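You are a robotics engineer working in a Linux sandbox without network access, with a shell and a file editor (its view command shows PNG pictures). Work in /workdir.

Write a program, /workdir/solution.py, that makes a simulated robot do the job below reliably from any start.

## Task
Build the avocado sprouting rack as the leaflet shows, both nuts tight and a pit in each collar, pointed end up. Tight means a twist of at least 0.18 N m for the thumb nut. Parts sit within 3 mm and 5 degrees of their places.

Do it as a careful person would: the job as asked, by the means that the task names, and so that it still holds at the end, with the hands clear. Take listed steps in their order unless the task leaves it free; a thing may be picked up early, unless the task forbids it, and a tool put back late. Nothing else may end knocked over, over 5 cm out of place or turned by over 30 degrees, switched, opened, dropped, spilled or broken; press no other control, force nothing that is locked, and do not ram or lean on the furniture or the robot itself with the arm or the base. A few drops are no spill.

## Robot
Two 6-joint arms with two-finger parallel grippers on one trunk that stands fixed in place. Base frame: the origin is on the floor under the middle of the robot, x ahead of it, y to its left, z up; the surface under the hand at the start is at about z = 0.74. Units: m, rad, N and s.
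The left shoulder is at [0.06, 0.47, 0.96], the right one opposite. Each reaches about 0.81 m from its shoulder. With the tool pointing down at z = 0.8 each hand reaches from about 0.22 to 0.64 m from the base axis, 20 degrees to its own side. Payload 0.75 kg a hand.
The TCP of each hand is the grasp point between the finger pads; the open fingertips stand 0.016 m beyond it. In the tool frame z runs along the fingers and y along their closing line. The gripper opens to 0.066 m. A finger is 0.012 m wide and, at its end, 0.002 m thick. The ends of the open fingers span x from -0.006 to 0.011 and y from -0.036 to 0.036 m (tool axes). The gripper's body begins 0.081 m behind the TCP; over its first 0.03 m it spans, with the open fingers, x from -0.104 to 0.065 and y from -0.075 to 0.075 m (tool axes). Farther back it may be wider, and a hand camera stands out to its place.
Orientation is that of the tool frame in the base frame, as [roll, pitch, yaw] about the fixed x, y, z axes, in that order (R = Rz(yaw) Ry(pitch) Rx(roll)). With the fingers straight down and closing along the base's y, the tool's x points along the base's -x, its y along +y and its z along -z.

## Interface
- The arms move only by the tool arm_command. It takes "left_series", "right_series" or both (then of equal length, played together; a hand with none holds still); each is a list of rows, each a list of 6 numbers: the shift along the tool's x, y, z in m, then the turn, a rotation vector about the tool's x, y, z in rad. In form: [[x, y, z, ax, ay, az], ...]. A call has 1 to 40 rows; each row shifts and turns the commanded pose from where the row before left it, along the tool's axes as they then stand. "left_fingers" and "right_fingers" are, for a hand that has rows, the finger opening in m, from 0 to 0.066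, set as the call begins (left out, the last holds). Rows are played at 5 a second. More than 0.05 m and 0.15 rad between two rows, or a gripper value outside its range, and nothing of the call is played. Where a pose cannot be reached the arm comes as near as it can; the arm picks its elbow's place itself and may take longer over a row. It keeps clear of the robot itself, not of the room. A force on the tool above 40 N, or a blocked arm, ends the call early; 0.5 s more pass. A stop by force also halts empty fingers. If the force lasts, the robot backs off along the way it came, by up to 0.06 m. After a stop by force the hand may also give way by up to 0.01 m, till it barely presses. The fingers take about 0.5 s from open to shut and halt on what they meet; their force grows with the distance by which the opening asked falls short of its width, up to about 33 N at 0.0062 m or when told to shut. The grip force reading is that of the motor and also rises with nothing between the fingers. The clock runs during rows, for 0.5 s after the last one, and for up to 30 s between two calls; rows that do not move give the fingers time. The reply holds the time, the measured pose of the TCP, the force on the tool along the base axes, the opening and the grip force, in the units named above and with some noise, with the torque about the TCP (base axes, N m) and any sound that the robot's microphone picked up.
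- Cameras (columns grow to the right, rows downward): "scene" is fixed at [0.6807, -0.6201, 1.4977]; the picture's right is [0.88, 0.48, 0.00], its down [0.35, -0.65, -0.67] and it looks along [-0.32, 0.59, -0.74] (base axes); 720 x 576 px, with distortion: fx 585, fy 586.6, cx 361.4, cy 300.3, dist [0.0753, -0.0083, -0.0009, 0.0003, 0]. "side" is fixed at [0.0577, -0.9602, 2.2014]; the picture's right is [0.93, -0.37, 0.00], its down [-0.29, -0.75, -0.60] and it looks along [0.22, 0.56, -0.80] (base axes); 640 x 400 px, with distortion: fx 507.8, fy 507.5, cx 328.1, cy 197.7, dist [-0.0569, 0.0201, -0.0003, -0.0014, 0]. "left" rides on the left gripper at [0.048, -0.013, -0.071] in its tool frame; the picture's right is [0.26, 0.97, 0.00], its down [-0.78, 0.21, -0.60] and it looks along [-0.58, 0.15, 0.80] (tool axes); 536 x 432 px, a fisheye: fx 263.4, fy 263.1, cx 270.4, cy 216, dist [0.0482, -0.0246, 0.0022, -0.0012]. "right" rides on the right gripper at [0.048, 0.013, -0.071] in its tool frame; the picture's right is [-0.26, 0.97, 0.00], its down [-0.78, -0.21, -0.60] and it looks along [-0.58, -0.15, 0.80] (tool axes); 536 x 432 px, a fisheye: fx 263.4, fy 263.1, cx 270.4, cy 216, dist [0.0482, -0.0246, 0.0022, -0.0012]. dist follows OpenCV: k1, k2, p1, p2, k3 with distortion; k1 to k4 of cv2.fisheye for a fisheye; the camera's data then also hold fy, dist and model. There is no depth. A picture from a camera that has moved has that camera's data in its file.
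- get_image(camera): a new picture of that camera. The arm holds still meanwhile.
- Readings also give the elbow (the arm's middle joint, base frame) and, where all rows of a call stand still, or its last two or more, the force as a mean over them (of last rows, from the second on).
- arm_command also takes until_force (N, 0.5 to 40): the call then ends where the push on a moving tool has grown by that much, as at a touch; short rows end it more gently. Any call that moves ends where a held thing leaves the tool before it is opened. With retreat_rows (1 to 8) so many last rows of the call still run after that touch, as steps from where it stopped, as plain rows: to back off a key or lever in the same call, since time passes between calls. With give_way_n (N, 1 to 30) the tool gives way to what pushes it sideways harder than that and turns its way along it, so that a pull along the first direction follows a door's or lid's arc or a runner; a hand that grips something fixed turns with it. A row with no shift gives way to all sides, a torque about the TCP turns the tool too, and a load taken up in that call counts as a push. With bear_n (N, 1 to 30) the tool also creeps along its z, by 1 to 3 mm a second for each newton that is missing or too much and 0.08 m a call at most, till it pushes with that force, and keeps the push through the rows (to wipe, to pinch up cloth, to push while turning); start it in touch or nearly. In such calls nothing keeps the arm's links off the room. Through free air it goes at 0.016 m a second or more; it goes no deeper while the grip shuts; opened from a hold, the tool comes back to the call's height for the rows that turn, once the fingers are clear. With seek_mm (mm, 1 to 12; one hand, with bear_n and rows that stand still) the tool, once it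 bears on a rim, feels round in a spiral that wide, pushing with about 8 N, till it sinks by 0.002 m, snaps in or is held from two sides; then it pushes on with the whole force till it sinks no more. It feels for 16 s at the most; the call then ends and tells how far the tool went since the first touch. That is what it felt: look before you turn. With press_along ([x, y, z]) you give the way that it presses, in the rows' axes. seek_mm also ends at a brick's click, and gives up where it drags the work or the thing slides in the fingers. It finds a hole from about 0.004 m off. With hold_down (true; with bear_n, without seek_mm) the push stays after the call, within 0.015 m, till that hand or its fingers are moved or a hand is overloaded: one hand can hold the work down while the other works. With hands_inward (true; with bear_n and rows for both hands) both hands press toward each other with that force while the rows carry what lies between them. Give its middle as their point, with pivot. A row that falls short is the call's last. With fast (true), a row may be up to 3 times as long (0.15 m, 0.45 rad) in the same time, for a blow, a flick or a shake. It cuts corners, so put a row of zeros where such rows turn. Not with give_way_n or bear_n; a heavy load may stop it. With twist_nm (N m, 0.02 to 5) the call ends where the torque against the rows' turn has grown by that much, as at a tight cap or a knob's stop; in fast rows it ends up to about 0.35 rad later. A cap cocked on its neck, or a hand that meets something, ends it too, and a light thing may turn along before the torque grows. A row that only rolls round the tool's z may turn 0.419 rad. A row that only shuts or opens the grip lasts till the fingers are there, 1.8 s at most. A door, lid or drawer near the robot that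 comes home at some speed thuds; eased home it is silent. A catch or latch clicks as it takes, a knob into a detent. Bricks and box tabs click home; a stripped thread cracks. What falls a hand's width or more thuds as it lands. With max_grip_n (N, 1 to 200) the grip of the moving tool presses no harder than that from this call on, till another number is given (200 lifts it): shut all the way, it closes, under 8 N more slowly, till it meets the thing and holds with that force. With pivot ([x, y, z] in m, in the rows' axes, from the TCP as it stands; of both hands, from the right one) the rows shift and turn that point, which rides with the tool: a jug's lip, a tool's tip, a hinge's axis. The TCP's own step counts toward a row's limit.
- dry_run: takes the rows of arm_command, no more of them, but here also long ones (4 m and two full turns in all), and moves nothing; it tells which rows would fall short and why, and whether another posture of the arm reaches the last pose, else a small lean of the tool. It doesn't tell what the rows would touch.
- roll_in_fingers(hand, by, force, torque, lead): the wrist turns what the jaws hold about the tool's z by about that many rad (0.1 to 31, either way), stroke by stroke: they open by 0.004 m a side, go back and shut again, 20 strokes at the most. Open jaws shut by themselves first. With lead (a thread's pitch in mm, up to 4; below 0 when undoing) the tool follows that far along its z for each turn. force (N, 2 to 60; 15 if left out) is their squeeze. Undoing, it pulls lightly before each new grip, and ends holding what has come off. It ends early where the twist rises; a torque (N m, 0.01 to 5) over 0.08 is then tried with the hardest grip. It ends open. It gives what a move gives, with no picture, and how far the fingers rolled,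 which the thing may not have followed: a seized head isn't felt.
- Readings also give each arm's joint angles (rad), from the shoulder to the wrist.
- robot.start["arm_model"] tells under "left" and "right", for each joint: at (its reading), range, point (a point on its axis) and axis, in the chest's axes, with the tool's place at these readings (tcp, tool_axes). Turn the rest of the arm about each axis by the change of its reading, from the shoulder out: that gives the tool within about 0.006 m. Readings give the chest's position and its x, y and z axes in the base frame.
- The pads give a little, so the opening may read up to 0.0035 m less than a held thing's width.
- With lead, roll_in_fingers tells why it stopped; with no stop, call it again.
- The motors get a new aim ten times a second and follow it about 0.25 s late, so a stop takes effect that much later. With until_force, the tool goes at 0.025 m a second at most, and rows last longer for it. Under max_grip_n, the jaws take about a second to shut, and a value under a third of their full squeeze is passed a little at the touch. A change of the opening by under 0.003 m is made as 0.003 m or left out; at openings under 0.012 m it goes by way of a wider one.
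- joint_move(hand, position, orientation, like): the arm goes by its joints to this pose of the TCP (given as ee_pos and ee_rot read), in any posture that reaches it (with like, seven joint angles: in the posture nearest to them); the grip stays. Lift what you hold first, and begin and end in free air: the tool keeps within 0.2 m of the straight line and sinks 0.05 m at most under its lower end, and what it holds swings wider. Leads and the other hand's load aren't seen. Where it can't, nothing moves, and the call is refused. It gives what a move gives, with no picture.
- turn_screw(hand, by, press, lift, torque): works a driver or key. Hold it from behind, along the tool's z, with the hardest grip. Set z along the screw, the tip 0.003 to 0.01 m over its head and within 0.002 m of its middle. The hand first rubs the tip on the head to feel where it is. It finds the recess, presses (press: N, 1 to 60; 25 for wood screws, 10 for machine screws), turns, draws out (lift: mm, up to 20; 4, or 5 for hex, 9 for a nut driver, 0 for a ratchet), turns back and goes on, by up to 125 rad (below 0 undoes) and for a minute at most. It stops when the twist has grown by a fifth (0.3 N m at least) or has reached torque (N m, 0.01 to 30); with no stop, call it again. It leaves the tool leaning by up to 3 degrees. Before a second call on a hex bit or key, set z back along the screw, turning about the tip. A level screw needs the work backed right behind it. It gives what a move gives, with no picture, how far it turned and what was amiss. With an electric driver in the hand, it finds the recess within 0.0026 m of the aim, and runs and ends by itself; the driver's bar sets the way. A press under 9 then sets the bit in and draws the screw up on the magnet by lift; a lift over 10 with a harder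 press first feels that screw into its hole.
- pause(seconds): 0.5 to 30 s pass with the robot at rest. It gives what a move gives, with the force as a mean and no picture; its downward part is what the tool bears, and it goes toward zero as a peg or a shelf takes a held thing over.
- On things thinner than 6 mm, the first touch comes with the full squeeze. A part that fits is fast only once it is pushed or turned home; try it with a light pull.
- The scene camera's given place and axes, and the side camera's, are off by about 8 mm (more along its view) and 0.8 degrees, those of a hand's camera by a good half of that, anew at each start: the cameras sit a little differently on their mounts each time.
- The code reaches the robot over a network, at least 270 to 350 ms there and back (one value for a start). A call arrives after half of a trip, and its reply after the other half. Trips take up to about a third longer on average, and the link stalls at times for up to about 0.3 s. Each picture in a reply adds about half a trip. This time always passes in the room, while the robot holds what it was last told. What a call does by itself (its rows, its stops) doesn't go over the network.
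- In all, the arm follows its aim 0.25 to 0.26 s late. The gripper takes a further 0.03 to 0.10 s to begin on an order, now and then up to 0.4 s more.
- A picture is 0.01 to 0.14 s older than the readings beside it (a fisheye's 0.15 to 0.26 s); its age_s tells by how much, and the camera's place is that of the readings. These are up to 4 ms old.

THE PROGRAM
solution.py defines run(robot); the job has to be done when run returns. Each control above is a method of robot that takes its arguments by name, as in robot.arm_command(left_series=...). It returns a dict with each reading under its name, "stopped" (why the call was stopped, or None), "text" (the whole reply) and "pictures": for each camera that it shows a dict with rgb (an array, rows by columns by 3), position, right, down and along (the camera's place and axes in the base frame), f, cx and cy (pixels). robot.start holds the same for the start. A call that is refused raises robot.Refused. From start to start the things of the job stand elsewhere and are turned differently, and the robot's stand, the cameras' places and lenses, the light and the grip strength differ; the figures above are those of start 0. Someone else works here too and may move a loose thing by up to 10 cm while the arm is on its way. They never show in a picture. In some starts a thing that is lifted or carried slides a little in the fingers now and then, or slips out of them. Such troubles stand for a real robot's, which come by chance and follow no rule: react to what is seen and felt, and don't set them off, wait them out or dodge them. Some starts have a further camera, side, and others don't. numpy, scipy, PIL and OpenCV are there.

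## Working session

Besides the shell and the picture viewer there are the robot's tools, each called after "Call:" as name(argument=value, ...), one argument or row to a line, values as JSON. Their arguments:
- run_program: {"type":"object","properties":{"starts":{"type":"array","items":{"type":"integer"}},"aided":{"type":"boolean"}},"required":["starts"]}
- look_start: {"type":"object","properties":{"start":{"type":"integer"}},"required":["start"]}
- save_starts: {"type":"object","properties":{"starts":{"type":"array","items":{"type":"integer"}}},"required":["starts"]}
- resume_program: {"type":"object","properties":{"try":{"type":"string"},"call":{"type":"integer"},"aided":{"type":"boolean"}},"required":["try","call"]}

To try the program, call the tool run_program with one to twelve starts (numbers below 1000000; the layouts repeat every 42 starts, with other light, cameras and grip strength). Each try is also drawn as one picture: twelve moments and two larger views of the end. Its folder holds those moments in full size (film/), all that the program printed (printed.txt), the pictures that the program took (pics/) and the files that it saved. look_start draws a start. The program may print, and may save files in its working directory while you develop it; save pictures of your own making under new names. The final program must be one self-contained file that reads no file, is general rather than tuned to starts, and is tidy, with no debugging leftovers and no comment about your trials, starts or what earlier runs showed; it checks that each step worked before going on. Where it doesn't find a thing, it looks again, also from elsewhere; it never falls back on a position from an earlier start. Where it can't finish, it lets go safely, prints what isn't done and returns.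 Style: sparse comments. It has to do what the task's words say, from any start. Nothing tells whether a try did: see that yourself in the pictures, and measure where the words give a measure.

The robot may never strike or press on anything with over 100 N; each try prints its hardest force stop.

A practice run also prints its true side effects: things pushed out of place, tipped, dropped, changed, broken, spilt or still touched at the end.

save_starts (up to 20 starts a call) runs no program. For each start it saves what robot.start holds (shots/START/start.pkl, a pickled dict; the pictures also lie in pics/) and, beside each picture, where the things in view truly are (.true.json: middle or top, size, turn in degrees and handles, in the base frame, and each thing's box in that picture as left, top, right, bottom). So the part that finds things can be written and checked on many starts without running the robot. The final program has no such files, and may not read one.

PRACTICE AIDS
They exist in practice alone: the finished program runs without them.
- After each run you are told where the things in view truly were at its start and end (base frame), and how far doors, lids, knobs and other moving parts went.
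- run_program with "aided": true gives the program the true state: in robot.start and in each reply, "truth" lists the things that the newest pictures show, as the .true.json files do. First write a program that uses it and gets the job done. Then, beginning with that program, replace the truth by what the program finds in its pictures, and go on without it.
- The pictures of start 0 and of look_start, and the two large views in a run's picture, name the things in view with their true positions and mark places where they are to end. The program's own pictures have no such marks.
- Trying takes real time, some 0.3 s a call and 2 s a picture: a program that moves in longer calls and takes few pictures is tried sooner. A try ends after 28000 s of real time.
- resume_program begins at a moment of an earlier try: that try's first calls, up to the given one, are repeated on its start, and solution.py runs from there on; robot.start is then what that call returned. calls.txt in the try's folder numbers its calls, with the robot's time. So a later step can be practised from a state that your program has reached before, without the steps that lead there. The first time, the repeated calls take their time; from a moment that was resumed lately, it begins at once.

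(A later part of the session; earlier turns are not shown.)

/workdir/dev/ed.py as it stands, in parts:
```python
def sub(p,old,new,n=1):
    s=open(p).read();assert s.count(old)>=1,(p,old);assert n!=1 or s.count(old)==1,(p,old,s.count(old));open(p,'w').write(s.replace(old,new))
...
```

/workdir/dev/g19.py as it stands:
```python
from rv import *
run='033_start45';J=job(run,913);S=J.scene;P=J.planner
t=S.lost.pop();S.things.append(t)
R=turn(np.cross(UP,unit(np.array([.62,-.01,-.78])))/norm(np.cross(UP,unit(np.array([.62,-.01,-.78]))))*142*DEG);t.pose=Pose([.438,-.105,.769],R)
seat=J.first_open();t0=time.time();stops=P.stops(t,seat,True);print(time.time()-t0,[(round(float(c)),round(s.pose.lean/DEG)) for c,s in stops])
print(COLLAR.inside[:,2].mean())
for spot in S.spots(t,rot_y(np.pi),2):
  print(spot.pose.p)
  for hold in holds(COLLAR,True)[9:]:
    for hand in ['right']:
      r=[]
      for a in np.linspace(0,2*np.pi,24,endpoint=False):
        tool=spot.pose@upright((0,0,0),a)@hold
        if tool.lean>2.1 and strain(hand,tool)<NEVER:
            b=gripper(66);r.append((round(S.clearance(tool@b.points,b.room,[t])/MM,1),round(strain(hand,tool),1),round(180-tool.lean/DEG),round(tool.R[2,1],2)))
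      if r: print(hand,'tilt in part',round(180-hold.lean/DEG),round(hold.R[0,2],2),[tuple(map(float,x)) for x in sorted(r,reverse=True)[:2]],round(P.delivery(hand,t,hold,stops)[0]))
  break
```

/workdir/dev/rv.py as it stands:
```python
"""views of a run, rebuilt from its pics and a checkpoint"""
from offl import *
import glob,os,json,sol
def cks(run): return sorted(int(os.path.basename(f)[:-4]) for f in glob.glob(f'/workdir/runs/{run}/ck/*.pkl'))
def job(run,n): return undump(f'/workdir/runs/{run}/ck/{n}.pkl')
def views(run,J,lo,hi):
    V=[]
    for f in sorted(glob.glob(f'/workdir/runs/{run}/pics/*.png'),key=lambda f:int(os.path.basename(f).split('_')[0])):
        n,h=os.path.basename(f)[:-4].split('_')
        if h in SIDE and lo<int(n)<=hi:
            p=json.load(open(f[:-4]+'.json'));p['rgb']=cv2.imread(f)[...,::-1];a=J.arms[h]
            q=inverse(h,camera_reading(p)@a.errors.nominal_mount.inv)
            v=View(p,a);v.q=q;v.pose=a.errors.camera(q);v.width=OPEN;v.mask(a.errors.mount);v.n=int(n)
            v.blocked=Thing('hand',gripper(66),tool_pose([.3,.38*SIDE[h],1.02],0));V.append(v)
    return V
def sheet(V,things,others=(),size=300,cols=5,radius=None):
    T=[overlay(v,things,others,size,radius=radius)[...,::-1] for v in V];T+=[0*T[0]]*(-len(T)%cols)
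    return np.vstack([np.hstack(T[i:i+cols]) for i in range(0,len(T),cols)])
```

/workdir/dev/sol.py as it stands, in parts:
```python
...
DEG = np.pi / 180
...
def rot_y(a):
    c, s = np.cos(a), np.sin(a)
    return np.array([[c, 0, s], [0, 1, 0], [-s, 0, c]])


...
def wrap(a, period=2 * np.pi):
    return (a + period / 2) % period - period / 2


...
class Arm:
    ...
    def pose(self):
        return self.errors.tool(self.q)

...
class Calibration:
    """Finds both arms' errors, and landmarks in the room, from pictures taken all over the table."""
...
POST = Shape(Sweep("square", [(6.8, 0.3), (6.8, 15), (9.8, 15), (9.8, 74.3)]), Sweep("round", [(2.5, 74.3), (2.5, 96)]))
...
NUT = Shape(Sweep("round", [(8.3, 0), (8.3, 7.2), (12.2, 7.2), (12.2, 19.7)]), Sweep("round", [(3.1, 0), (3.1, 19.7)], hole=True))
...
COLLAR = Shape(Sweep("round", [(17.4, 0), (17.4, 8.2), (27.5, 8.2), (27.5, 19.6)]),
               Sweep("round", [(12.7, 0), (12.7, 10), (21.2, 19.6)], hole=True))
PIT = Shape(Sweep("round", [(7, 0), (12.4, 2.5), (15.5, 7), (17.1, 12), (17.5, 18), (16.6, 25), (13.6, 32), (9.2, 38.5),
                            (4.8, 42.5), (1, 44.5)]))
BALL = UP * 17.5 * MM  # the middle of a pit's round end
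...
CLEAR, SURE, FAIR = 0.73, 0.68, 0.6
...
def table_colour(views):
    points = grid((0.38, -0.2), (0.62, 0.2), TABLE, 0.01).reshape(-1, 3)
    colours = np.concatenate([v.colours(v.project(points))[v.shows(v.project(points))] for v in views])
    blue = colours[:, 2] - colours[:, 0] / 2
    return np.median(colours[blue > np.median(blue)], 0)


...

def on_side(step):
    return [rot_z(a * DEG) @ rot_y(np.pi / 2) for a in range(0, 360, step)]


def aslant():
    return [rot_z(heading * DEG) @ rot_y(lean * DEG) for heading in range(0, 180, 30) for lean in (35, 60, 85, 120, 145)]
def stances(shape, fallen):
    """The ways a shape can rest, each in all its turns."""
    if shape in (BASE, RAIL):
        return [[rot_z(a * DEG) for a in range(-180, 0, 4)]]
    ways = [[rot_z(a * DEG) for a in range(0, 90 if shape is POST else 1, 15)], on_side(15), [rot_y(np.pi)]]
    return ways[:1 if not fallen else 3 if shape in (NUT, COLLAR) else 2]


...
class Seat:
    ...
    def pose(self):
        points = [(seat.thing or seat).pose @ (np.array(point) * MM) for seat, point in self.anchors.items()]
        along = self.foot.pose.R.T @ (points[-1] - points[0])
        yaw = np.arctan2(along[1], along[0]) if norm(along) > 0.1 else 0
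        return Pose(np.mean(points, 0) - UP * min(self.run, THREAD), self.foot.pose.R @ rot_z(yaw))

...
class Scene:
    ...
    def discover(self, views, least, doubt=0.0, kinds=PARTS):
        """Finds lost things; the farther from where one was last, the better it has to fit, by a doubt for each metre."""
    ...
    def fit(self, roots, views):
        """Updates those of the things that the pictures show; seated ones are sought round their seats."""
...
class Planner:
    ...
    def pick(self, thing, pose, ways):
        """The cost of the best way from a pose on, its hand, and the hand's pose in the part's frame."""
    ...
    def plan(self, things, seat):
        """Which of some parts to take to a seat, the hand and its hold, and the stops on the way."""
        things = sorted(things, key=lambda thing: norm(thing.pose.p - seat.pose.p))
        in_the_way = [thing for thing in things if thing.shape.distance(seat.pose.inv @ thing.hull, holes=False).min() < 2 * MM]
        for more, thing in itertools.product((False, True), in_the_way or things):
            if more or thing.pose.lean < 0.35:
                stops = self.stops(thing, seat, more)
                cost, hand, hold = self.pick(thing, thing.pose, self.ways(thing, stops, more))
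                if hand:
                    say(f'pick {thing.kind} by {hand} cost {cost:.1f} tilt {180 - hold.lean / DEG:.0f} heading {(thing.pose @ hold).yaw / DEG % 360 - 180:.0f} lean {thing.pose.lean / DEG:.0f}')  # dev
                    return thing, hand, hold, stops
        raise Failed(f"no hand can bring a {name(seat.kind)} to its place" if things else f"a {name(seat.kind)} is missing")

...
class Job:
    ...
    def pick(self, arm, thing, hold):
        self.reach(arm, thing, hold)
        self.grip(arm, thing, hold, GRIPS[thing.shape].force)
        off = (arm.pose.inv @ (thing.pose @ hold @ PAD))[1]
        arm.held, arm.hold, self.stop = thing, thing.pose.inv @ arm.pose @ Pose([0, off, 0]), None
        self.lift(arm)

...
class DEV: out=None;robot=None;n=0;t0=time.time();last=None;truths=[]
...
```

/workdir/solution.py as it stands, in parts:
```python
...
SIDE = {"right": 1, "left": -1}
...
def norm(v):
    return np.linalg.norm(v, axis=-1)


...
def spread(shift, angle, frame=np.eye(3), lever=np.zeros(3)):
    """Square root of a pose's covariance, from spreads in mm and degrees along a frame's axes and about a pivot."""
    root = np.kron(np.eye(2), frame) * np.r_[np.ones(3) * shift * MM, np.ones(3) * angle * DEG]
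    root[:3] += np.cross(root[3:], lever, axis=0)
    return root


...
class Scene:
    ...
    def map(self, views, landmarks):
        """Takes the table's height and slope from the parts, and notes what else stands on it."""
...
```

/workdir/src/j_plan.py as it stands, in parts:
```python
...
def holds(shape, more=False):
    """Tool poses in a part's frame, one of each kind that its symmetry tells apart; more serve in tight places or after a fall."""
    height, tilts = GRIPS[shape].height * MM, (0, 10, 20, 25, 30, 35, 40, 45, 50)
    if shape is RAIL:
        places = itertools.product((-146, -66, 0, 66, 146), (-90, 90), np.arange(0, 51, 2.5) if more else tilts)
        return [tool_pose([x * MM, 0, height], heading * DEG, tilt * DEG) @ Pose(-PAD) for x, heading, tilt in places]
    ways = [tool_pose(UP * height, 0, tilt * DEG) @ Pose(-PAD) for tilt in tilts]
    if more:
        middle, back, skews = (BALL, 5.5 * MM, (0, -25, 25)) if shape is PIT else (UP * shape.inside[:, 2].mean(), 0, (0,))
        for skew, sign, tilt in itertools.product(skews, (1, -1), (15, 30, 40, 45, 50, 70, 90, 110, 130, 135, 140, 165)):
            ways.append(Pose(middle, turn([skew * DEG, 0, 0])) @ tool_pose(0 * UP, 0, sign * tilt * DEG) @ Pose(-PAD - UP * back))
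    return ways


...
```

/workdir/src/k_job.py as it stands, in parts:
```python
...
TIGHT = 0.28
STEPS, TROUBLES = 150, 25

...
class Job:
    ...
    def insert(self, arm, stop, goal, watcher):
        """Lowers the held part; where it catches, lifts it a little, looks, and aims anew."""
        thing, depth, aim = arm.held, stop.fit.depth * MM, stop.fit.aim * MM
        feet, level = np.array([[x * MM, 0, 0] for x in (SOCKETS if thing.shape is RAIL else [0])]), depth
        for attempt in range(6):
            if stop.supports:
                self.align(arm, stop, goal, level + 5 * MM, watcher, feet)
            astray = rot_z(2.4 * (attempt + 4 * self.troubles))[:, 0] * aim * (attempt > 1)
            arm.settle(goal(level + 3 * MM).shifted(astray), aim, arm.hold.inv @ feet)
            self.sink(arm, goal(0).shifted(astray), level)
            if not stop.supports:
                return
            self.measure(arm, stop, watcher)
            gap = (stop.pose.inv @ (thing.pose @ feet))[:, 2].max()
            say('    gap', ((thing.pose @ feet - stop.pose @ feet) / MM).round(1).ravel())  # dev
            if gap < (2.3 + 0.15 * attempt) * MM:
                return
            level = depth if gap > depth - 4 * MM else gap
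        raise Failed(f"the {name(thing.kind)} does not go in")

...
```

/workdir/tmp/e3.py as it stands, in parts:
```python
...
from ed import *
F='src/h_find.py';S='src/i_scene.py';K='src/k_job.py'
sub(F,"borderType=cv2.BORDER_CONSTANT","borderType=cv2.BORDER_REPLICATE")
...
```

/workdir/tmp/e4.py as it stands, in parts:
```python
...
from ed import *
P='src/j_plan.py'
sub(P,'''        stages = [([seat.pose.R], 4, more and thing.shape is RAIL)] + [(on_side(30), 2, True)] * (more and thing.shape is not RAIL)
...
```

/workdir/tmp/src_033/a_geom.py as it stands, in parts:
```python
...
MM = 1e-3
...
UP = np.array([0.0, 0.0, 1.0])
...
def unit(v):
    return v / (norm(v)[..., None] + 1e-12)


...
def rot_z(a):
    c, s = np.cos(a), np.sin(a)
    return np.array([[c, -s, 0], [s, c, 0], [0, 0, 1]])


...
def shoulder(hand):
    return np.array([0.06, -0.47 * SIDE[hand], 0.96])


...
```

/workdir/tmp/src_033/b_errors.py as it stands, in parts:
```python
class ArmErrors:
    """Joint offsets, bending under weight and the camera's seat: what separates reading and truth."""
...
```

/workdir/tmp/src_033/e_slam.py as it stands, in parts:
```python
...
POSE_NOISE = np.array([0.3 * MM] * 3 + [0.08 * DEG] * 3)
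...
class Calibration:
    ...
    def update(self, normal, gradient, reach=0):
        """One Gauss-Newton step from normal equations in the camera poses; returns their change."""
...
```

View /workdir/tmp/a.png

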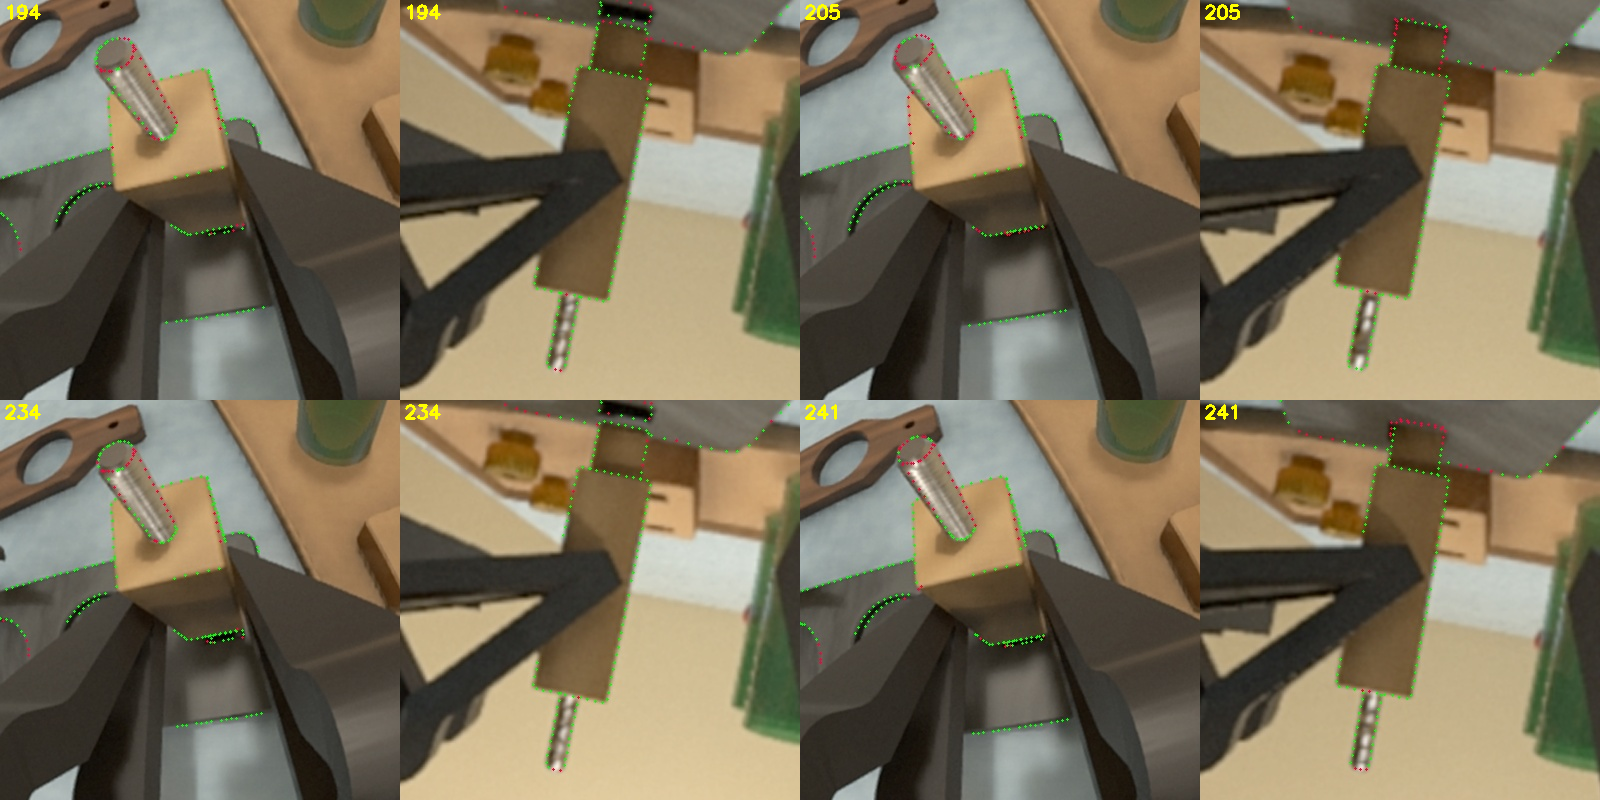

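```bash
cd /workdir; cat > tmp/e5.py <<'E'
import sys;sys.path.insert(0,'dev')
from ed import *
P='src/j_plan.py';K='src/k_job.py'
sub(P,'''        middle, back, skews = (BALL, 5.5 * MM, (0, -25, 25)) if shape is PIT else (UP * shape.inside[:, 2].mean(), 0, (0,))
''','''        middle, skews = (BALL, (0, -25, 25)) if shape is PIT else (UP * shape.inside[:, 2].mean(), (0,))
        back = {PIT: 5.5, COLLAR: 2, NUT: 2}.get(shape, 0) * MM
''')
sub(K,'''        for attempt in range(6):
''','''        # A part that meets a rim slides away from the shoulder, so it is aimed a little short.
        short = unit((shoulder(arm.hand) - stop.pose.p) * [1, 1, 0]) * 0.6 * stop.fit.play * MM
        for attempt in range(6):
''')
sub(K,"astray = rot_z(2.4","astray = short + rot_z(2.4")
sub(K,"STEPS, TROUBLES = 150, 25","STEPS, TROUBLES = 180, 30")
E
python3 tmp/e5.py; python3 dev/build.py; (cd dev; python3 g19.py | cut -c1-300 | tail -9); sed -n 1,107p src/a_geom.py; cat src/b_errors.py src/d_view.py
```

```text
[0.37 0.   0.76]
right tilt in part 130 0.77 [(-12.8, 2.8, 50.0, 0.0), (-12.8, 1.6, 50.0, -0.0)] 14
right tilt in part 135 0.71 [(0.4, 1.3, 45.0, -0.0), (0.4, 0.4, 45.0, 0.0)] 14
right tilt in part 140 0.64 [(2.4, 3.3, 40.0, -0.0), (2.4, 2.9, 40.0, 0.0)] 15
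right tilt in part 165 0.26 [(3.6, 2.8, 15.0, -0.0), (3.6, 1.4, 15.0, 0.0)] 24
right tilt in part 130 -0.77 [(1.9, 2.6, 50.0, -0.0), (1.9, 1.6, 50.0, 0.0)] 14
right tilt in part 135 -0.71 [(2.0, 2.8, 45.0, -0.0), (2.0, 1.3, 45.0, 0.0)] 14
right tilt in part 140 -0.64 [(2.2, 3.2, 40.0, 0.0), (2.2, 3.0, 40.0, -0.0)] 16
right tilt in part 165 -0.26 [(3.5, 4.7, 15.0, 0.0), (3.5, 2.6, 15.0, 0.0)] 24
"""Builds the avocado sprouting rack: posts, rail, nuts, vases, collars, pits."""
import collections
import contextlib
import copy
import functools
import itertools

import cv2
import numpy as np
from scipy.linalg import block_diag
from scipy.spatial import KDTree
from scipy.spatial.transform import Rotation

MM = 1e-3
DEG = np.pi / 180
TABLE = 0.74
UP = np.array([0.0, 0.0, 1.0])
SIDE = {"right": 1, "left": -1}
OTHER = {"right": "left", "left": "right"}
OPEN = 0.066


class Failed(Exception):
    """A step that did not work."""


class NoWay(Failed):
    """A pose that an arm cannot get to."""


class Twisted(Failed):
    """A turn that ended at the twist asked for."""


class Slipped(Failed):
    """A move that ended as the fingers lost what they held."""


class Missing(Failed):
    """A part that the pictures or the fingers don't find where it is thought to be."""

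    def __init__(self, thing):
        super().__init__(f"the {name(thing.kind)} is not where it should be")
        self.thing = thing


# ---------------------------------------------------------------- geometry

def norm(v):
    return np.linalg.norm(v, axis=-1)


def unit(v):
    return v / (norm(v)[..., None] + 1e-12)


def turn(v):
    return cv2.Rodrigues(np.asarray(v, float))[0]


def turn_of(R):
    return Rotation.from_matrix(R).as_rotvec()


def rot_y(a):
    c, s = np.cos(a), np.sin(a)
    return np.array([[c, 0, s], [0, 1, 0], [-s, 0, c]])


def rot_z(a):
    c, s = np.cos(a), np.sin(a)
    return np.array([[c, -s, 0], [s, c, 0], [0, 0, 1]])


def wrap(a, period=2 * np.pi):
    return (a + period / 2) % period - period / 2


class Pose:
    def __init__(self, p=(0, 0, 0), R=np.eye(3)):
        self.p, self.R = np.array(p, float), np.array(R, float)

    def __matmul__(self, other):
        if isinstance(other, Pose):
            return Pose(self.p + self.R @ other.p, self.R @ other.R)
        return np.asarray(other) @ self.R.T + self.p

    @property
    def inv(self):
        return Pose(-self.p @ self.R, self.R.T)

    @property
    def yaw(self):
        return np.arctan2(self.R[1, 0], self.R[0, 0])

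    @property
    def lean(self):
        return np.arccos(np.clip(self.R[2, 2], -1, 1))

    def shifted(self, d):
        return Pose(self.p + d, self.R)

    def plus(self, x):
        return Pose(self.p + x[:3], turn(x[3:]) @ self.R)

    def minus(self, other):
        return np.r_[self.p - other.p, turn_of(self.R @ other.R.T)]
class ArmErrors:
    """Joint offsets, bending under weight and the camera's seat: what separates reading and truth."""

    SPREAD = np.r_[[0.025, 0.012, 0.012, 0.06, 0.04, 0.04], [1e-4, 0.001, 0.002, 0.01, 0.01, 1e-4],
                   [0.005] * 3, [0.007] * 3]

    def __init__(self, hand, start):
        self.hand, self.x = hand, np.zeros(len(self.SPREAD))
        self.expected, self.spread = self.x.copy(), self.SPREAD.copy()
        self.nominal_mount = tool_reading(start, hand).inv @ camera_reading(start["pictures"][hand])

    def bend(self, q):
        return self.x[:6] + self.x[6:12] * weight_torque(self.hand, q)

    def tool(self, q):
        return forward(self.hand, q + self.bend(q))

    def joints(self, pose, near):
        q = inverse(self.hand, pose, near)
        return None if q is None else q - self.bend(q)

    @property
    def mount(self):
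        return self.nominal_mount.plus(self.x[12:18])

    def camera(self, q):
        return self.tool(q) @ self.mount

    def camera_slopes(self, q):
        tool, points, axes = chain(self.hand, q + self.bend(q))
        joints = np.vstack([np.cross(axes, tool @ self.mount.p - points).T, axes.T])
        return np.hstack([joints, joints * weight_torque(self.hand, q), np.kron(np.eye(2), tool.R)])


def tool_reading(reply, hand):
    return Pose(reply[f"{hand}_ee_pos"], Rotation.from_euler("xyz", reply[f"{hand}_ee_rot"]).as_matrix())


def camera_reading(picture):
    axes = np.array([picture["right"], picture["down"], picture["along"]]).T
    return Pose(picture["position"], Rotation.from_matrix(axes).as_matrix())


# ---------------------------------------------------------------- pictures

# Sections of a finger in the tool frame: z, x from, x to, and y from, y to beyond half the opening.
FINGER = np.array([[15.7, -1.5, 8.3, -0.2, 2], [0, -7, 11.3, 1.4, 8.5], [-15, -12.5, 14.3, 2.9, 15],
                   [-27, -18, 16.5, 4.1, 20], [-38, -28, 24.5, 5.3, 25], [-48, -28, 24, 6.3, 28],
                   [-73, -23, 19, 7, 30]]) * MM
FINGER_EDGES = np.array([[[-1.5, -0.17, 15.7], [-19.8, 4.96, -34.3]], [[0, -0.17, 15.7], [6.7, -0.17, 15.7]],
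                         [[8.24, 1.93, 15.7], [14.25, 15, -14.3]]]) * MM


def finger_corners(width):
    """Corners of both fingers' sections: (finger, section, corner, xyz)."""
    one = FINGER[:, [[1, 3, 0], [1, 4, 0], [2, 4, 0], [2, 3, 0]]] + [0, width / 2, 0]
    return np.array([one, one * [1, -1, 1]])


class View:
    """A hand camera's picture with its lens and its pose."""

    def __init__(self, picture, arm):
        self.rgb = np.ascontiguousarray(picture["rgb"], np.float32)
        self.focal = np.array([picture["f"], picture["fy"]])
        self.middle = np.array([picture["cx"], picture["cy"]])
        self.dist = picture["dist"]
        self.hand, self.width, self.white = arm.hand, arm.width, arm.white
        q = inverse(arm.hand, camera_reading(picture) @ arm.errors.nominal_mount.inv, arm.q)
        self.q = arm.q if q is None else q
        self.pose = arm.errors.camera(self.q)
        self.blocked = arm.rig.arms[OTHER[arm.hand]].body
        self.mask(arm.errors.mount)

    def stretch(self, angle):
        k, a2 = self.dist, angle * angle
        return 1 + a2 * (k[0] + a2 * (k[1] + a2 * (k[2] + a2 * k[3])))

    def pixels(self, local):
        r = np.hypot(local[..., 0], local[..., 1]) + 1e-12
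        angle = np.arctan2(r, local[..., 2])
        return self.middle + self.focal * local[..., :2] * (angle * self.stretch(np.minimum(angle, 1.4)) / r)[..., None]

    def project(self, points):
        return self.pixels((points - self.pose.p) @ self.pose.R)

    def rays(self, pixels):
        xy = (pixels - self.middle) / self.focal
        r = angle = norm(xy) + 1e-12
        for _ in range(6):
            angle = r / self.stretch(angle)
        return np.concatenate([xy * (np.sin(angle) / r)[..., None], np.cos(angle)[..., None]], -1)

    def mask(self, mount, margin=3):
        """Marks the pixels that show neither the fingers nor the lens's dark corners."""
        free = np.zeros(self.rgb.shape[:2], np.uint8)
        cv2.circle(free, np.int32(self.middle), int(1.09 * self.focal[0]), 1, -1)
        corners = finger_corners(self.width)
        rings = np.concatenate([corners, (corners + np.roll(corners, 1, 2)) / 2], 2)
        for finger in self.pixels(mount.inv @ rings):
            for pair in zip(finger, finger[1:]):
                cv2.fillConvexPoly(free, cv2.convexHull(np.int32(np.concatenate(pair) + 0.5)), 0)
        free[-25:] = 0
        self.free = cv2.erode(free, np.ones((2 * margin + 1,) * 2, np.uint8), borderValue=0)

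    def shows(self, pixels):
        at = np.clip(pixels + 0.5, 0, np.array(self.free.shape[::-1]) - 1).astype(int)
        return self.free[at[..., 1], at[..., 0]] > 0

    def colours(self, pixels):
        flat = np.float32(pixels).reshape(-1, 2)
        rows = np.resize(flat, (len(flat) // 256 + 1, 256, 2))
        colours = cv2.remap(self.rgb, rows, None, cv2.INTER_LINEAR).reshape(-1, 3)
        return colours[:len(flat)].reshape(*pixels.shape[:-1], 3)


class Edges:
    """The contrast across the picture of a model's edges, up to some pixels to either side."""

    def __init__(self, view, points, tangents, reach):
        self.view, self.points, self.reach = view, points, reach
        self.at = view.project(points)
        moved = (view.project(points[:, None] + 1e-5 * np.eye(3)) - self.at[:, None]) / 1e-5
        along = unit(np.einsum("nij,ni->nj", moved, tangents))
        self.across = along[:, ::-1] * [1, -1]
        self.slopes = np.einsum("nij,nj->ni", moved, self.across)
        line = self.at[:, None] + np.arange(-reach - 2, reach + 3)[:, None] * self.across[:, None]
        strip = view.colours(line[:, :, None] + np.array([-1.5, 0, 1.5])[:, None] * along[:, None, None]).mean(2)
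        self.contrast = norm(strip[:, 2:] - strip[:, :-2]) / (norm(strip).mean(1, keepdims=True) + 40)

    def by_pose(self, origin):
        return np.hstack([self.slopes, np.cross(self.points - origin, self.slopes)])

    def nearest(self):
        """Offset in pixels and strength, from 0 to 1, of the likeliest edge for each point."""
        before, here, after = self.contrast[:, :-2], self.contrast[:, 1:-1], self.contrast[:, 2:]
        offsets = np.arange(-self.reach, self.reach + 1)
        strength = (here >= before) * (here > after) * here ** 2 / (here ** 2 + 0.06 ** 2)
        best = np.arange(len(here)), (strength * np.sqrt(here) * np.exp(-2 * (offsets / self.reach) ** 2)).argmax(1)
        a, b, c = before[best], here[best], after[best]
        return offsets[best[1]] + np.clip((c - a) / (2 * (2 * b - a - c) + 1e-9), -0.5, 0.5), strength[best]


def finger_equations(view, mount, reach):
    """Normal equations in the camera's seat from the outlines of the open fingers."""
    view.pose = mount
    lines = np.concatenate([(FINGER_EDGES + [0, view.width / 2, 0]) * [1, s, 1] for s in (1, -1)])
    points = np.linspace(lines[:, 0], lines[:, 1], 14)[1:-1].reshape(-1, 3)
    edges = Edges(view, points, np.tile(lines[:, 1] - lines[:, 0], (12, 1)), reach)
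    offset, strength = edges.nearest()
    J, weight = edges.by_pose(mount.p), strength / (0.35 ** 2 + (2 * offset / reach) ** 2)
    return J.T * weight @ J, J.T @ (weight * offset)
```

```bash
cd /workdir; cat src/e_slam.py; cat dev/build.py dev/t_job.py
```

```text
# ---------------------------------------------------------------- self-calibration

POSE_NOISE = np.array([0.3 * MM] * 3 + [0.08 * DEG] * 3)


def features(view):
    grey = (255 * (cv2.cvtColor(view.rgb, cv2.COLOR_RGB2GRAY) / 255) ** 0.7).astype(np.uint8)
    sift = cv2.SIFT_create(900, contrastThreshold=0.012, edgeThreshold=8, enable_precise_upscale=True)
    points, looks = sift.detectAndCompute(grey, cv2.erode(view.free, np.ones((25, 25), np.uint8)))
    if not points:
        return np.zeros((0, 3)), np.zeros((0, 128), np.float32)
    return view.rays(np.array([p.pt for p in points])), np.sqrt(looks / (looks.sum(1, keepdims=True) + 1e-6))


def matches(a, b):
    if min(len(a), len(b)) < 10:
        return np.zeros((2, 0), int)
    distance = np.sqrt(np.maximum(2 - 2 * a @ b.T, 0))
    best, two = distance.argmin(1), np.partition(distance, 1, axis=1)
    good = np.flatnonzero((two[:, 0] < 0.8 * two[:, 1]) & (distance.argmin(0)[best] == np.arange(len(a))))
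    return np.array([good, best[good]])


def sight_errors(R, p, rays, points):
    """Angles between rays and the points they should meet, with slopes by camera pose and by point."""
    side = unit(np.cross(rays, [0.0, 1.0, 0.0]))
    across = np.einsum("nij,nkj->nki", R, np.stack([side, np.cross(rays, side)], 1))
    offset = points - p
    by_point = across / norm(offset)[:, None, None]
    by_pose = np.concatenate([-by_point, np.cross(across, unit(offset)[:, None])], 2)
    return np.einsum("nki,ni->nk", by_point, offset), by_pose, by_point


class Calibration:
    """Finds both arms' errors, and landmarks in the room, from pictures taken all over the table."""

    def __init__(self, views, errors):
        self.views, self.errors = views, errors
        self.noise = np.zeros((len(views), 6))
        self.fingers = {hand: self.blend([v for v in views if v.hand == hand]) for hand in SIDE}
        self.rays, self.looks = zip(*map(features, views))
        self.follow(self.align_pairs())
        self.adjust()
        for view in views:
            view.mask(errors[view.hand].mount)

    @staticmethod
    def blend(views):
        """A picture in which only the dark fingers stay sharp."""
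        view = copy.copy(views[0])
        view.rgb = np.float32(np.percentile([v.rgb for v in views], 80, axis=0))
        return view

    def cameras(self):
        for view, noise in zip(self.views, self.noise):
            view.pose = self.errors[view.hand].camera(view.q).plus(noise)
        return np.array([v.pose.R for v in self.views]), np.array([v.pose.p for v in self.views])

    def update(self, normal, gradient, reach=0):
        """One Gauss-Newton step from normal equations in the camera poses; returns their change."""
        n, k = len(self.views), len(ArmErrors.SPREAD)
        slopes = np.hstack([np.zeros((6 * n, 2 * k)), np.eye(6 * n)])
        for i, view in enumerate(self.views):
            first = k * list(SIDE).index(view.hand)
            slopes[6 * i:6 * i + 6, first:first + k] = self.errors[view.hand].camera_slopes(view.q)
        spread = np.concatenate([self.errors[h].spread for h in SIDE] + [np.tile(POSE_NOISE, n)])
        now = np.concatenate([self.errors[h].x - self.errors[h].expected for h in SIDE] + [self.noise.ravel()])
        normal, gradient = slopes.T @ normal @ slopes + np.diag(spread ** -2), slopes.T @ gradient + now / spread ** 2
        for i, hand in enumerate(SIDE if reach else ()):
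            seat = slice(i * k + k - 6, i * k + k)
            more = finger_equations(self.fingers[hand], self.errors[hand].mount, reach)
            normal[seat, seat] += more[0]
            gradient[seat] += more[1]
        step = -spread * np.linalg.solve(normal * spread * spread[:, None], gradient * spread)
        for i, hand in enumerate(SIDE):
            self.errors[hand].x += step[i * k:i * k + k]
        self.noise += step[2 * k:].reshape(n, 6)
        return (slopes @ step).reshape(n, 6)

    def align_pairs(self):
        """Makes matched rays meet; returns the matches that do."""
        n = len(self.views)
        pairs = [(i, j, matches(self.looks[i], self.looks[j])) for i in range(n) for j in range(i)
                 if 0.02 < norm(self.views[i].pose.p - self.views[j].pose.p) < 0.4]
        pairs = [pair for pair in pairs if pair[2].shape[1] >= 12]
        for scale in np.geomspace(0.05, 0.002, 9):
            R, p = self.cameras()
            normal, gradient, good = np.zeros((6 * n, 6 * n)), np.zeros(6 * n), []
            for i, j, (a, b) in pairs:
                u, v = self.rays[i][a] @ R[i].T, self.rays[j][b] @ R[j].T
                length, line = norm(p[j] - p[i]), unit(p[j] - p[i])
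                error = np.cross(u, v) @ line
                shift = (np.cross(u, v) - error[:, None] * line) / length
                J = np.hstack([-shift, np.cross(u, np.cross(v, line)), shift, np.cross(v, np.cross(line, u))])
                weight = 0.3 / (scale ** 2 + error ** 2)
                at = np.r_[6 * i:6 * i + 6, 6 * j:6 * j + 6]
                normal[np.ix_(at, at)] += J.T * weight @ J
                gradient[at] += J.T @ (weight * error)
                good += [((i, x), (j, y)) for x, y in zip(a[abs(error) < scale * 1.5], b[abs(error) < scale * 1.5])]
            self.update(normal, gradient)
        return good

    def follow(self, good):
        """Joins matches into landmarks that at least three pictures show."""
        groups = {}
        for a, b in good:
            first, second = groups.setdefault(a, {a}), groups.setdefault(b, {b})
            if first is not second and not {i for i, _ in first} & {i for i, _ in second}:
                first |= second
                groups.update(dict.fromkeys(second, first))
        R, p = self.cameras()
        points, seen = [], []
        for group in {id(g): g for g in groups.values() if len(g) >= 3}.values():
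            views = [i for i, _ in group]
            rays = np.array([R[i] @ self.rays[i][k] for i, k in group])
            across = np.eye(3) - rays[:, :, None] * rays[:, None]
            if np.linalg.eigvalsh(across.sum(0))[0] > 0.02:
                point = np.linalg.solve(across.sum(0), np.einsum("nij,nj->i", across, p[views]))
                if norm(unit(point - p[views]) - rays).max() < 0.02:
                    seen += [(i, k, len(points)) for i, k in group]
                    points.append(point)
        if len(points) < 60:
            raise Failed("the hand cameras show too little to calibrate the arms")
        self.points, self.seen = np.array(points), np.array(seen)

    def adjust(self):
        view, _, point = self.seen.T
        rays = np.array([self.rays[i][k] for i, k, _ in self.seen])
        n, m = len(self.views), len(self.points)
        for reach in (0, 0, 0, 20, 12, 6, 3, 3):
            R, p = self.cameras()
            error, by_pose, by_point = sight_errors(R[view], p[view], rays, self.points[point])
            weight = 1 / (0.0015 ** 2 + (error ** 2).sum(1))
            J = np.concatenate([by_pose, by_point, error[..., None]], 2)
            blocks = np.einsum("n,nki,nkj->nij", weight, J, J)
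            own, shared, mixed = np.zeros((n, 10, 10)), np.zeros((m, 10, 10)), np.zeros((m, n, 6, 3))
            np.add.at(own, view, blocks)
            np.add.at(shared, point, blocks)
            mixed[point, view] = blocks[:, :6, 6:9]
            mixed = mixed.reshape(m, 6 * n, 3)
            loose = np.linalg.inv(shared[:, 6:9, 6:9] + np.eye(3))
            carried = mixed @ loose
            normal = block_diag(*own[:, :6, :6]) - np.tensordot(carried, mixed, ([0, 2], [0, 2]))
            gradient = own[:, :6, 9].ravel() - np.einsum("mik,mk->i", carried, shared[:, 6:9, 9])
            change = self.update(normal, gradient, reach).ravel()
            self.points -= np.einsum("mij,mj->mi", loose, shared[:, 6:9, 9] + change @ mixed)
        self.cameras()
        self.error, self.loose = norm(error), loose


"""build.py [devfile]: src/*.py + dev/hooks.py + tail -> solution.py; `build.py final` strips the dev lines"""
import glob,sys
s=''.join(open(f).read() for f in sorted(glob.glob('/workdir/src/*.py'))).rstrip()+'\n'
hooks=open('/workdir/dev/hooks.py').read()
open('/workdir/dev/sol.py','w').write(s+'\n\n'+hooks)
if sys.argv[1:]==['final']: s=''.join(l for l in s.splitlines(True) if not l.rstrip().endswith('# dev'))
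else: s+='\n\n'+hooks+''.join('\n\n'+open(f).read() for f in (sys.argv[1:] or ['/workdir/dev/t_job.py']))
open('/workdir/solution.py','w').write(s)
def run(robot):
    job=begin(robot)
    try: job.build()
    except Exception: say(traceback.format_exc());print(traceback.format_exc()[-100:])
    try: job.wind_up();verdict(job)
    except Exception: say(traceback.format_exc());print(traceback.format_exc()[-100:])
    say('END',job.rig.last['t'],round(time.time()-DEV.t0),round(time.process_time()))
```

```bash
cd /workdir; cat > tmp/e6.py <<'E'
import sys;sys.path.insert(0,'dev')
from ed import *
B='src/b_errors.py';E='src/e_slam.py'
sub(B,"        self.expected, self.spread = self.x.copy(), self.SPREAD.copy()\n","")
sub(E,"spread = np.concatenate([self.errors[h].spread for h in SIDE] + [np.tile(POSE_NOISE, n)])","scale = np.r_[np.tile(ArmErrors.SPREAD, 2), np.tile(POSE_NOISE, n)]")
sub(E,"[self.errors[h].x - self.errors[h].expected for h in SIDE]","[self.errors[hand].x for hand in SIDE]")
sub(E,"np.diag(spread ** -2), slopes.T @ gradient + now / spread ** 2","np.diag(scale ** -2), slopes.T @ gradient + now / scale ** 2")
sub(E,"step = -spread * np.linalg.solve(normal * spread * spread[:, None], gradient * spread)","step = -scale * np.linalg.solve(normal * scale * scale[:, None], gradient * scale)")
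sub(E,"        self.error, self.loose = norm(error), loose\n","")
E
python3 tmp/e6.py; cat > dev/lint.py <<'E'
import ast,builtins,collections
s=open('/workdir/solution.py').read();T=ast.parse(s);L=collections.Counter();S={}
for n in ast.walk(T):
    if isinstance(n,ast.Name): (L.update([n.id]) if isinstance(n.ctx,ast.Load) else S.setdefault(n.id,n.lineno))
    elif isinstance(n,ast.Attribute): (L.update([n.attr]) if isinstance(n.ctx,ast.Load) else S.setdefault(n.attr,n.lineno))
    elif isinstance(n,(ast.FunctionDef,ast.ClassDef)): S.setdefault(n.name,n.lineno)
    elif isinstance(n,ast.alias): S.setdefault(n.asname or n.name,0)
    elif isinstance(n,ast.arg): S.setdefault(n.arg,n.lineno)
    elif isinstance(n,ast.ExceptHandler) and n.name: S.setdefault(n.name,n.lineno)
print('never read',[(k,v) for k,v in S.items() if not L[k] and not k.startswith('_')])
print('undefined',{n.id for n in ast.walk(T) if isinstance(n,ast.Name) and n.id not in S and not hasattr(builtins,n.id)})
for f in ast.walk(T):
    if isinstance(f,ast.FunctionDef):
        ld={n.id for n in ast.walk(f) if isinstance(n,ast.Name) and isinstance(n.ctx,ast.Load)}
        st={n.id for n in ast.walk(f) if isinstance(n,ast.Name) and isinstance(n.ctx,ast.Store)}|{a.arg for a in f.args.args}
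        if st-ld-{'_','self'}: print('unused in',f.name,st-ld-{'_','self'})
print(len(s.splitlines()),'lines; longest',max(map(len,s.splitlines())), 'over 130:',sum(len(l)>130 for l in s.splitlines()))
E
python3 dev/build.py final; python3 dev/lint.py; grep -n "wrap(" solution.py | cut -c1-140; grep -n "margin=\|most=\|radius, z" solution.py | cut -c1-120; grep -n "^# ---\|^class \|^def \|^[A-Z]" solution.py | awk -F: '{print $1":"substr($2,1,30)}' | tr '\n' ' ' | cut -c1-3000
```

```text
never read []
undefined set()
unused in outline {'view', 'others'}
unused in plan {'cost'}
2045 lines; longest 142 over 130: 14
75:def wrap(a, period=2 * np.pi):
173:        q = min((near + wrap(c - near) for c in (q, flipped)), key=lambda c: norm(c - near))
1912:            turned, tight = wrap(first - arc / 2 - (arm.pose @ hold.inv).yaw) + arc / 2, stops >= 2 or slips >= 10
442:    def mask(self, mount, margin=3):
845:    def outline(self, view, others=(), most=260):
1618:def ring(pose, radius, z=0.0):
14:MM = 1e-3 15:DEG = np.pi / 180 16:TABLE = 0.74 17:UP = np.array([0.0, 0.0, 1.0]) 18:SIDE = {"right" 19:OTHER = {"right" 20:OPEN = 0.066 23:class Failed(Exception) 27:class NoWay(Failed) 31:class Twisted(Failed) 35:class Slipped(Failed) 39:class Missing(Failed) 47:# ---------------------------- 49:def norm(v) 53:def unit(v) 57:def turn(v) 61:def turn_of(R) 65:def rot_y(a) 70:def rot_z(a) 75:def wrap(a, period=2 * np.pi) 79:class Pose 113:def upright(p, yaw=0.0) 117:def spun(pose, angle, about) 121:def tool_pose(p, heading, tilt 126:# ---------------------------- 128:UPPER_ARM = np.array([0.06, 0. 129:FOREARM = 0.3 130:HAND = 0.1997 131:Q_LOW = np.array([-2.9, -1.6,  132:Q_HIGH = np.array([2.9, 1.18,  135:def shoulder(hand) 139:def chain(hand, q) 153:def forward(hand, q) 157:def inverse(hand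, pose, near=N 177:def weight_torque(hand, q) 188:class ArmErrors 221:def tool_reading(reply, hand) 225:def camera_reading(picture) 230:# ---------------------------- 232:TIP = np.array([3.4, 0, 15.7]) 233:FRICTION = np.array([3.5, 9.0, 234:SAG = np.array([0.0, 2.6, 2.6, 237:class Arm 369:class Rig 392:# ---------------------------- 395:FINGER = np.array([[15.7, -1.5 398:FINGER_EDGES = np.array([[[-1. 402:def finger_corners(width) 408:class View 465:class Edges 492:def finger_equations(view, mou 503:# ---------------------------- 505:POSE_NOISE = np.array([0.3 * M 508:def features(view) 517:def matches(a, b) 526:def sight_errors(R, p, rays, p 536:class Calibration 652:# ---------------------------- 654:class Sweep 700:class Shape 736:def crossing(box, points, eye) 743:class Gripper 773:SLOTS = np.array([-99, -33, 33 774:SOCKETS = np.array([-152, 152] 777:BASE = Shape(Sweep([(164, 39), 780:RAIL = Shape(Sweep([(118, 29.9 783:POST = Shape(Sweep("square", [ 784:LIMB = Shape(Sweep("round", [( 785:TRUNK = Shape(Sweep("round", [ 786:COLUMN = Shape(Sweep("round",  787:HOLDER = Shape(Sweep([(60, 20) 788:NUT = Shape(Sweep("round", [(8 789:VASE = Shape(Sweep("round", [( 790:COLLAR = Shape(Sweep("round",  792:PIT = Shape(Sweep("round", [(7 794:BALL = UP * 17.5 * MM  # the m 797:# ---------------------------- 799:DICE = np.random.default_rng(0 802:def spread(shift, angle, frame 809:class Thing 865:class Sketch(Thing) 880:def search(thing, views, root, 899:def refine(roots, views, other 926:# ---------------------------- 929:TONES = {"table" 940:COLLARS = ("yellow", "blue", " 941:SHAPES = {"base" 942:BENCH = np.array([[0.2, -0.62] 943:CELL = 2.5 * MM 944:CLEAR, SURE, FAIR = 0.73, 0.68 947:def name(kind) 951:def grid(low, high, z, cell=CE 956:def table_colour(views) 963:def likeness(kind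, points, vie 986:def resting(shape, R, place) 992:def on_side(step) 996:def aslant() 1000:def stances(shape, fallen) 1008:def candidates(kind, turns, he 1031:def nearest(views, point, coun 1037:def tint(thing, views, others) 1043:def overlaps(thing, others) 1049:def verify(guess, tilt, views, 1064:def distinct(fits) 1073:def find(kind, count, heights, 1088:# ---------------------------- 109
```

```bash
cd /workdir; cat > tmp/e7.py <<'E'
import sys;sys.path.insert(0,'dev')
from ed import *
A='src/a_geom.py';F='src/h_find.py';P='src/j_plan.py'
sub(A,'''def wrap(a, period=2 * np.pi):
    return (a + period / 2) % period - period / 2''','''def wrap(a):
    return (a + np.pi) % (2 * np.pi) - np.pi''')
sub(F,'''def on_side(step):
    return [rot_z(a * DEG) @ rot_y(np.pi / 2) for a in range(0, 360, step)]


''','')
sub(F,'''    ways = [[rot_z(a * DEG) for a in range(0, 90 if shape is POST else 1, 15)], on_side(15), [rot_y(np.pi)]]
''','''    on_side = [rot_z(a * DEG) @ rot_y(np.pi / 2) for a in range(0, 360, 15)]
    ways = [[rot_z(a * DEG) for a in range(0, 90 if shape is POST else 1, 15)], on_side, [rot_y(np.pi)]]
''')
sub(P,"cost, hand, hold = self.pick(thing, thing.pose,","_, hand, hold = self.pick(thing, thing.pose,")
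sub(P,"by {hand} cost {cost:.1f}","by {hand} cost {_:.1f}")
E
python3 tmp/e7.py; python3 dev/build.py final; python3 dev/lint.py; python3 dev/build.py; cd dev; python3 - <<'E'
from rv import *
import sol
sol.DEV.out=None
# calibration + survey discovery on stored pictures
run='033_start61';J=job(run,0);V=views(run,J,0,68);t0=time.time()
c=Calibration(V,{h:a.errors for h,a in J.arms.items()})
for h,a in J.arms.items():
    own=[v for v in V if v.hand==h];a.white=table_colour(own)
    for v in own: v.white=a.white
J.scene.discover(V,SURE);print(len(V),len(J.scene.lost),[round(float(t.merit),2) for t in J.scene.things],time.time()-t0)
E
OMP_NUM_THREADS=1 python3 fake.py 1 15 2>&1 | tail -4 | cut -c1-200
```

```text
never read []
undefined set()
unused in outline {'view', 'others'}
2042 lines; longest 142 over 130: 14
24 0 [0.85, 1.05, 0.88, 0.89, 0.88, 0.84, 1.04, 1.04, 1.04, 1.03, 0.83, 0.81, 0.8, 0.78, 0.79, 0.77, 0.87, 0.86] 22.446565866470337
Trouble: the pit is not where it should be.
1  ok 43s calls 460 rows 4714 minslack -1 poR:25/3.3 poR:0/0.0 raR:10/5.1 nuR:25/1.4 nuR:0/0.1 vaR:20/0.7 vaR:10/0.2 vaR:0/0.0 vaR:0/0.0 yeL:10/0.2 blL:25/1.2 whL:35/2.9 reL:20/5.9 reR:20/1.0 piL:25/4
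15  FAIL 21s calls 459 rows 4376 minslack -1 poR:0/6.3 poL:30/2.3 poR:10/0.2 raR:28/10.5 nuR:45/4.7 nuR:0/0.1 vaR:40/3.0 vaR:30/1.6 vaR:20/0.8 vaR:20/0.7 yeL:30/2.3 blL:45/5.8 whL:30/7.5 whR:20/0.8 re
```

```bash
cd /workdir/dev; cat fake.py | cut -c1-220; OMP_NUM_THREADS=1 python3 fake.py 15 2>&1 | tail -8 | cut -c1-900
```

```text
"""kinematic dry run of the whole job on truth layouts"""
from offl import *
import sol,json
from colstat import SH
KIND={'slate':'base','walnut':'rail','rack':'post','glass':'vase','avocado':'pit'}
class Fake:
    Refused=Exception
    def __init__(s,start): s.start=start;s.last=dict(start);s.n=0;s.rows=0;s.pose={h:tool_reading(start,h) for h in SIDE}
    def arm_command(s,**k):
        s.n+=1;r=s.last=dict(s.last)
        for h in SIDE:
            if h+'_series' not in k: continue
            a=s.job.arms[h];s.rows+=len(k[h+'_series']);q=a.order+a.sag(a.order)-np.clip(a.lead,-FRICTION,FRICTION)*0;T=forward(h,q)
            if (abs(q[[0,3,5]])>3).any() or q[1]>1.215 or q[2]<.3 or not .08<q[4]<2.15: say('LIMIT',q)
            r[h+'_ee_pos']=T.p;r[h+'_ee_rot']=Rotation.from_matrix(T.R).as_euler('xyz');g=SIDE[h];r[h+'_joint angles']=[g*q[0],q[1],0,q[2],g*q[3],q[4],g*q[5]]
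            if h+'_fingers' in k: r[h+'_grip_width']=k[h+'_fingers'] or s.job.width
        r['stopped']=None;r['text']='';r['left_torque']=r['right_torque']=[0,0,0]
        if 'twist_nm' in k:
            if any(t.kind=='nut' and not t.finished and t.run>6.2*MM for t in s.job.seats): r['stopped']='torque grew'
        return r
class Dry(Job):
    def look(s,arm): v=View.__new__(View);v.q=arm.q;v.pose=arm.errors.camera(arm.q);return v
    def grip(s,arm,thing,hold,force): s.width=span(thing.shape,hold);Job.grip(s,arm,thing,hold,force)
    def recover(s,t): raise SystemError
def setup(n,mod=None):
    rng=np.random.default_rng(n);jit=n>=20;n%=20
    st=pickle.load(open(f'/workdir/shots/{n}/start.pkl','rb'));R=Fake(st);J=R.job=Dry(R);S=J.scene
    for t in json.load(open(f'/workdir/shots/{n}/pics/000_scene.true.json'))['things']+sum((json.load(open(f'/workdir/shots/{n}/pics/000_{c}.true.json'))['things'] for c in SIDE),[]):
        k=t['name'].split()[0];k=KIND.get(k,k)
        if k in SH and all(norm(u.pose.p[:2]-t['centre'][:2])>.01 for u in S.things): S.things.append(Thing(k,SH[k],upright([*t['centre'][:2],t['foot_top_z'][0]],t['yaw']*DEG)))
    for t in S.of('post'): S.things.append(Thing('nut',NUT,upright([*(t.pose@[0,-.07,0])[:2],.744])))
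    if jit:
        b,r=S.of('base')[0],S.of('rail')[0];d=np.r_[rng.uniform(-.01,.02),rng.uniform(-.02,.02),0]
        for k in range(99):
            B=Pose(b.pose.p+d,rot_z(rng.uniform(-102,-80)*DEG));Rr=Pose(r.pose.p+d+np.r_[rng.uniform(-.015,.015),rng.uniform(-.02,.02),0],rot_z(rng.uniform(-108,-75)*DEG))
            if BASE.distance(B.inv@(Rr@RAIL.hull)).min()>.02: b.pose,r.pose=B,Rr;break
        for t in S.things:
            if t not in (b,r): t.pose=t.pose.shifted(d*[.5,1,1])
    a,b=(p.pose for p in S.of('post'));S.things.append(Thing('holder',HOLDER,upright((a.p+b.p)/2,np.arctan2(*(b.p-a.p)[1::-1]))))
    base=S.of('base')[0].pose;G=grid(*BENCH,TABLE);edge=min(base.p[0]-.15,.32)
    S.bare=np.maximum(np.minimum(G[...,0]-edge,.17-abs(G[...,1]-base.p[1])),0)
    b=S.of('base')[0];S.things.remove(b);S.base.pose=S.home=b.pose;S.things.append(S.base)
    def locate(t,roots,v,sup=()):
        for u in (t,*sup): u.__dict__.update(seen=100,support=1)
        if t.shape is NUT and t.seat: t.pose=t.seat.pose
        return True
    S.locate=locate;S.lost=[];S.review=lambda *a:None
    if mod: mod(S,rng)
    for a in J.arms.values(): a.move(tool_pose([*a.pose.p[:2],1.02],0));J.park(a)
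    return J,R
def one(n,mod=None):
    sol.FRICTION[:]=1e-6
    J,R=setup(n,mod);sol.DEV.out=open(f'/workdir/tmp/dry{n}.txt','w');t=time.time();miss={k:n-len(J.scene.of(k)) for k,n in PARTS.items() if n!=len(J.scene.of(k))}
    try: J.build();res='ok'
    except SystemError as e: res='FAIL'
    L=open(f'/workdir/tmp/dry{n}.txt').read().split('\n')
    return f'{n} {miss or ""} {res} {time.time()-t:.0f}s calls {R.n} rows {R.rows} minslack {min(int(l.split()[5]) for l in L if "route" in l)} '+' '.join('{}{}:{}/{}'.format(w[1][:2],w[3][0].upper(),w[7],w[5]) for w in 
if __name__=='__main__':
    from multiprocessing import Pool
    for r in Pool(2).imap(one,list(map(int,sys.argv[1:])) or range(20)): print(r,flush=True)
15  FAIL 19s calls 459 rows 4376 minslack -1 poR:0/6.3 poL:30/2.3 poR:10/0.2 raR:28/10.5 nuR:45/4.7 nuR:0/0.1 vaR:40/3.0 vaR:30/1.6 vaR:20/0.8 vaR:20/0.7 yeL:30/2.3 blL:45/5.8 whL:30/7.5 whR:20/0.8 reL:10/4.7 reR:10/0.4 piL:45/7.8 left tilt 25 arc 100 | right tilt 0 arc 260 | TROUBLE the pit is not where it should be
```

```bash
cd /workdir; tail -5 tmp/dry15.txt | cut -c1-160; rm -rf tmp/src_034; cp -r src tmp/src_034; python3 dev/build.py
df -h /workdir | tail -1; du -sh runs
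```

```text
    route right level 0.135 slack 16 rows 8 ways (0, 0)
    route right level 0.135 slack 19 rows 29 ways (0, 0)
    route left level 0.135 slack 8 rows 25 ways (0, 0)
  inspected pit off [-1.4 -1.  -6. ] lean 0.7 [0.6 0.5] ASKEW 
TROUBLE the pit is not where it should be
/dev/vda        252G   27G   55G  33% /
25G	runs
```

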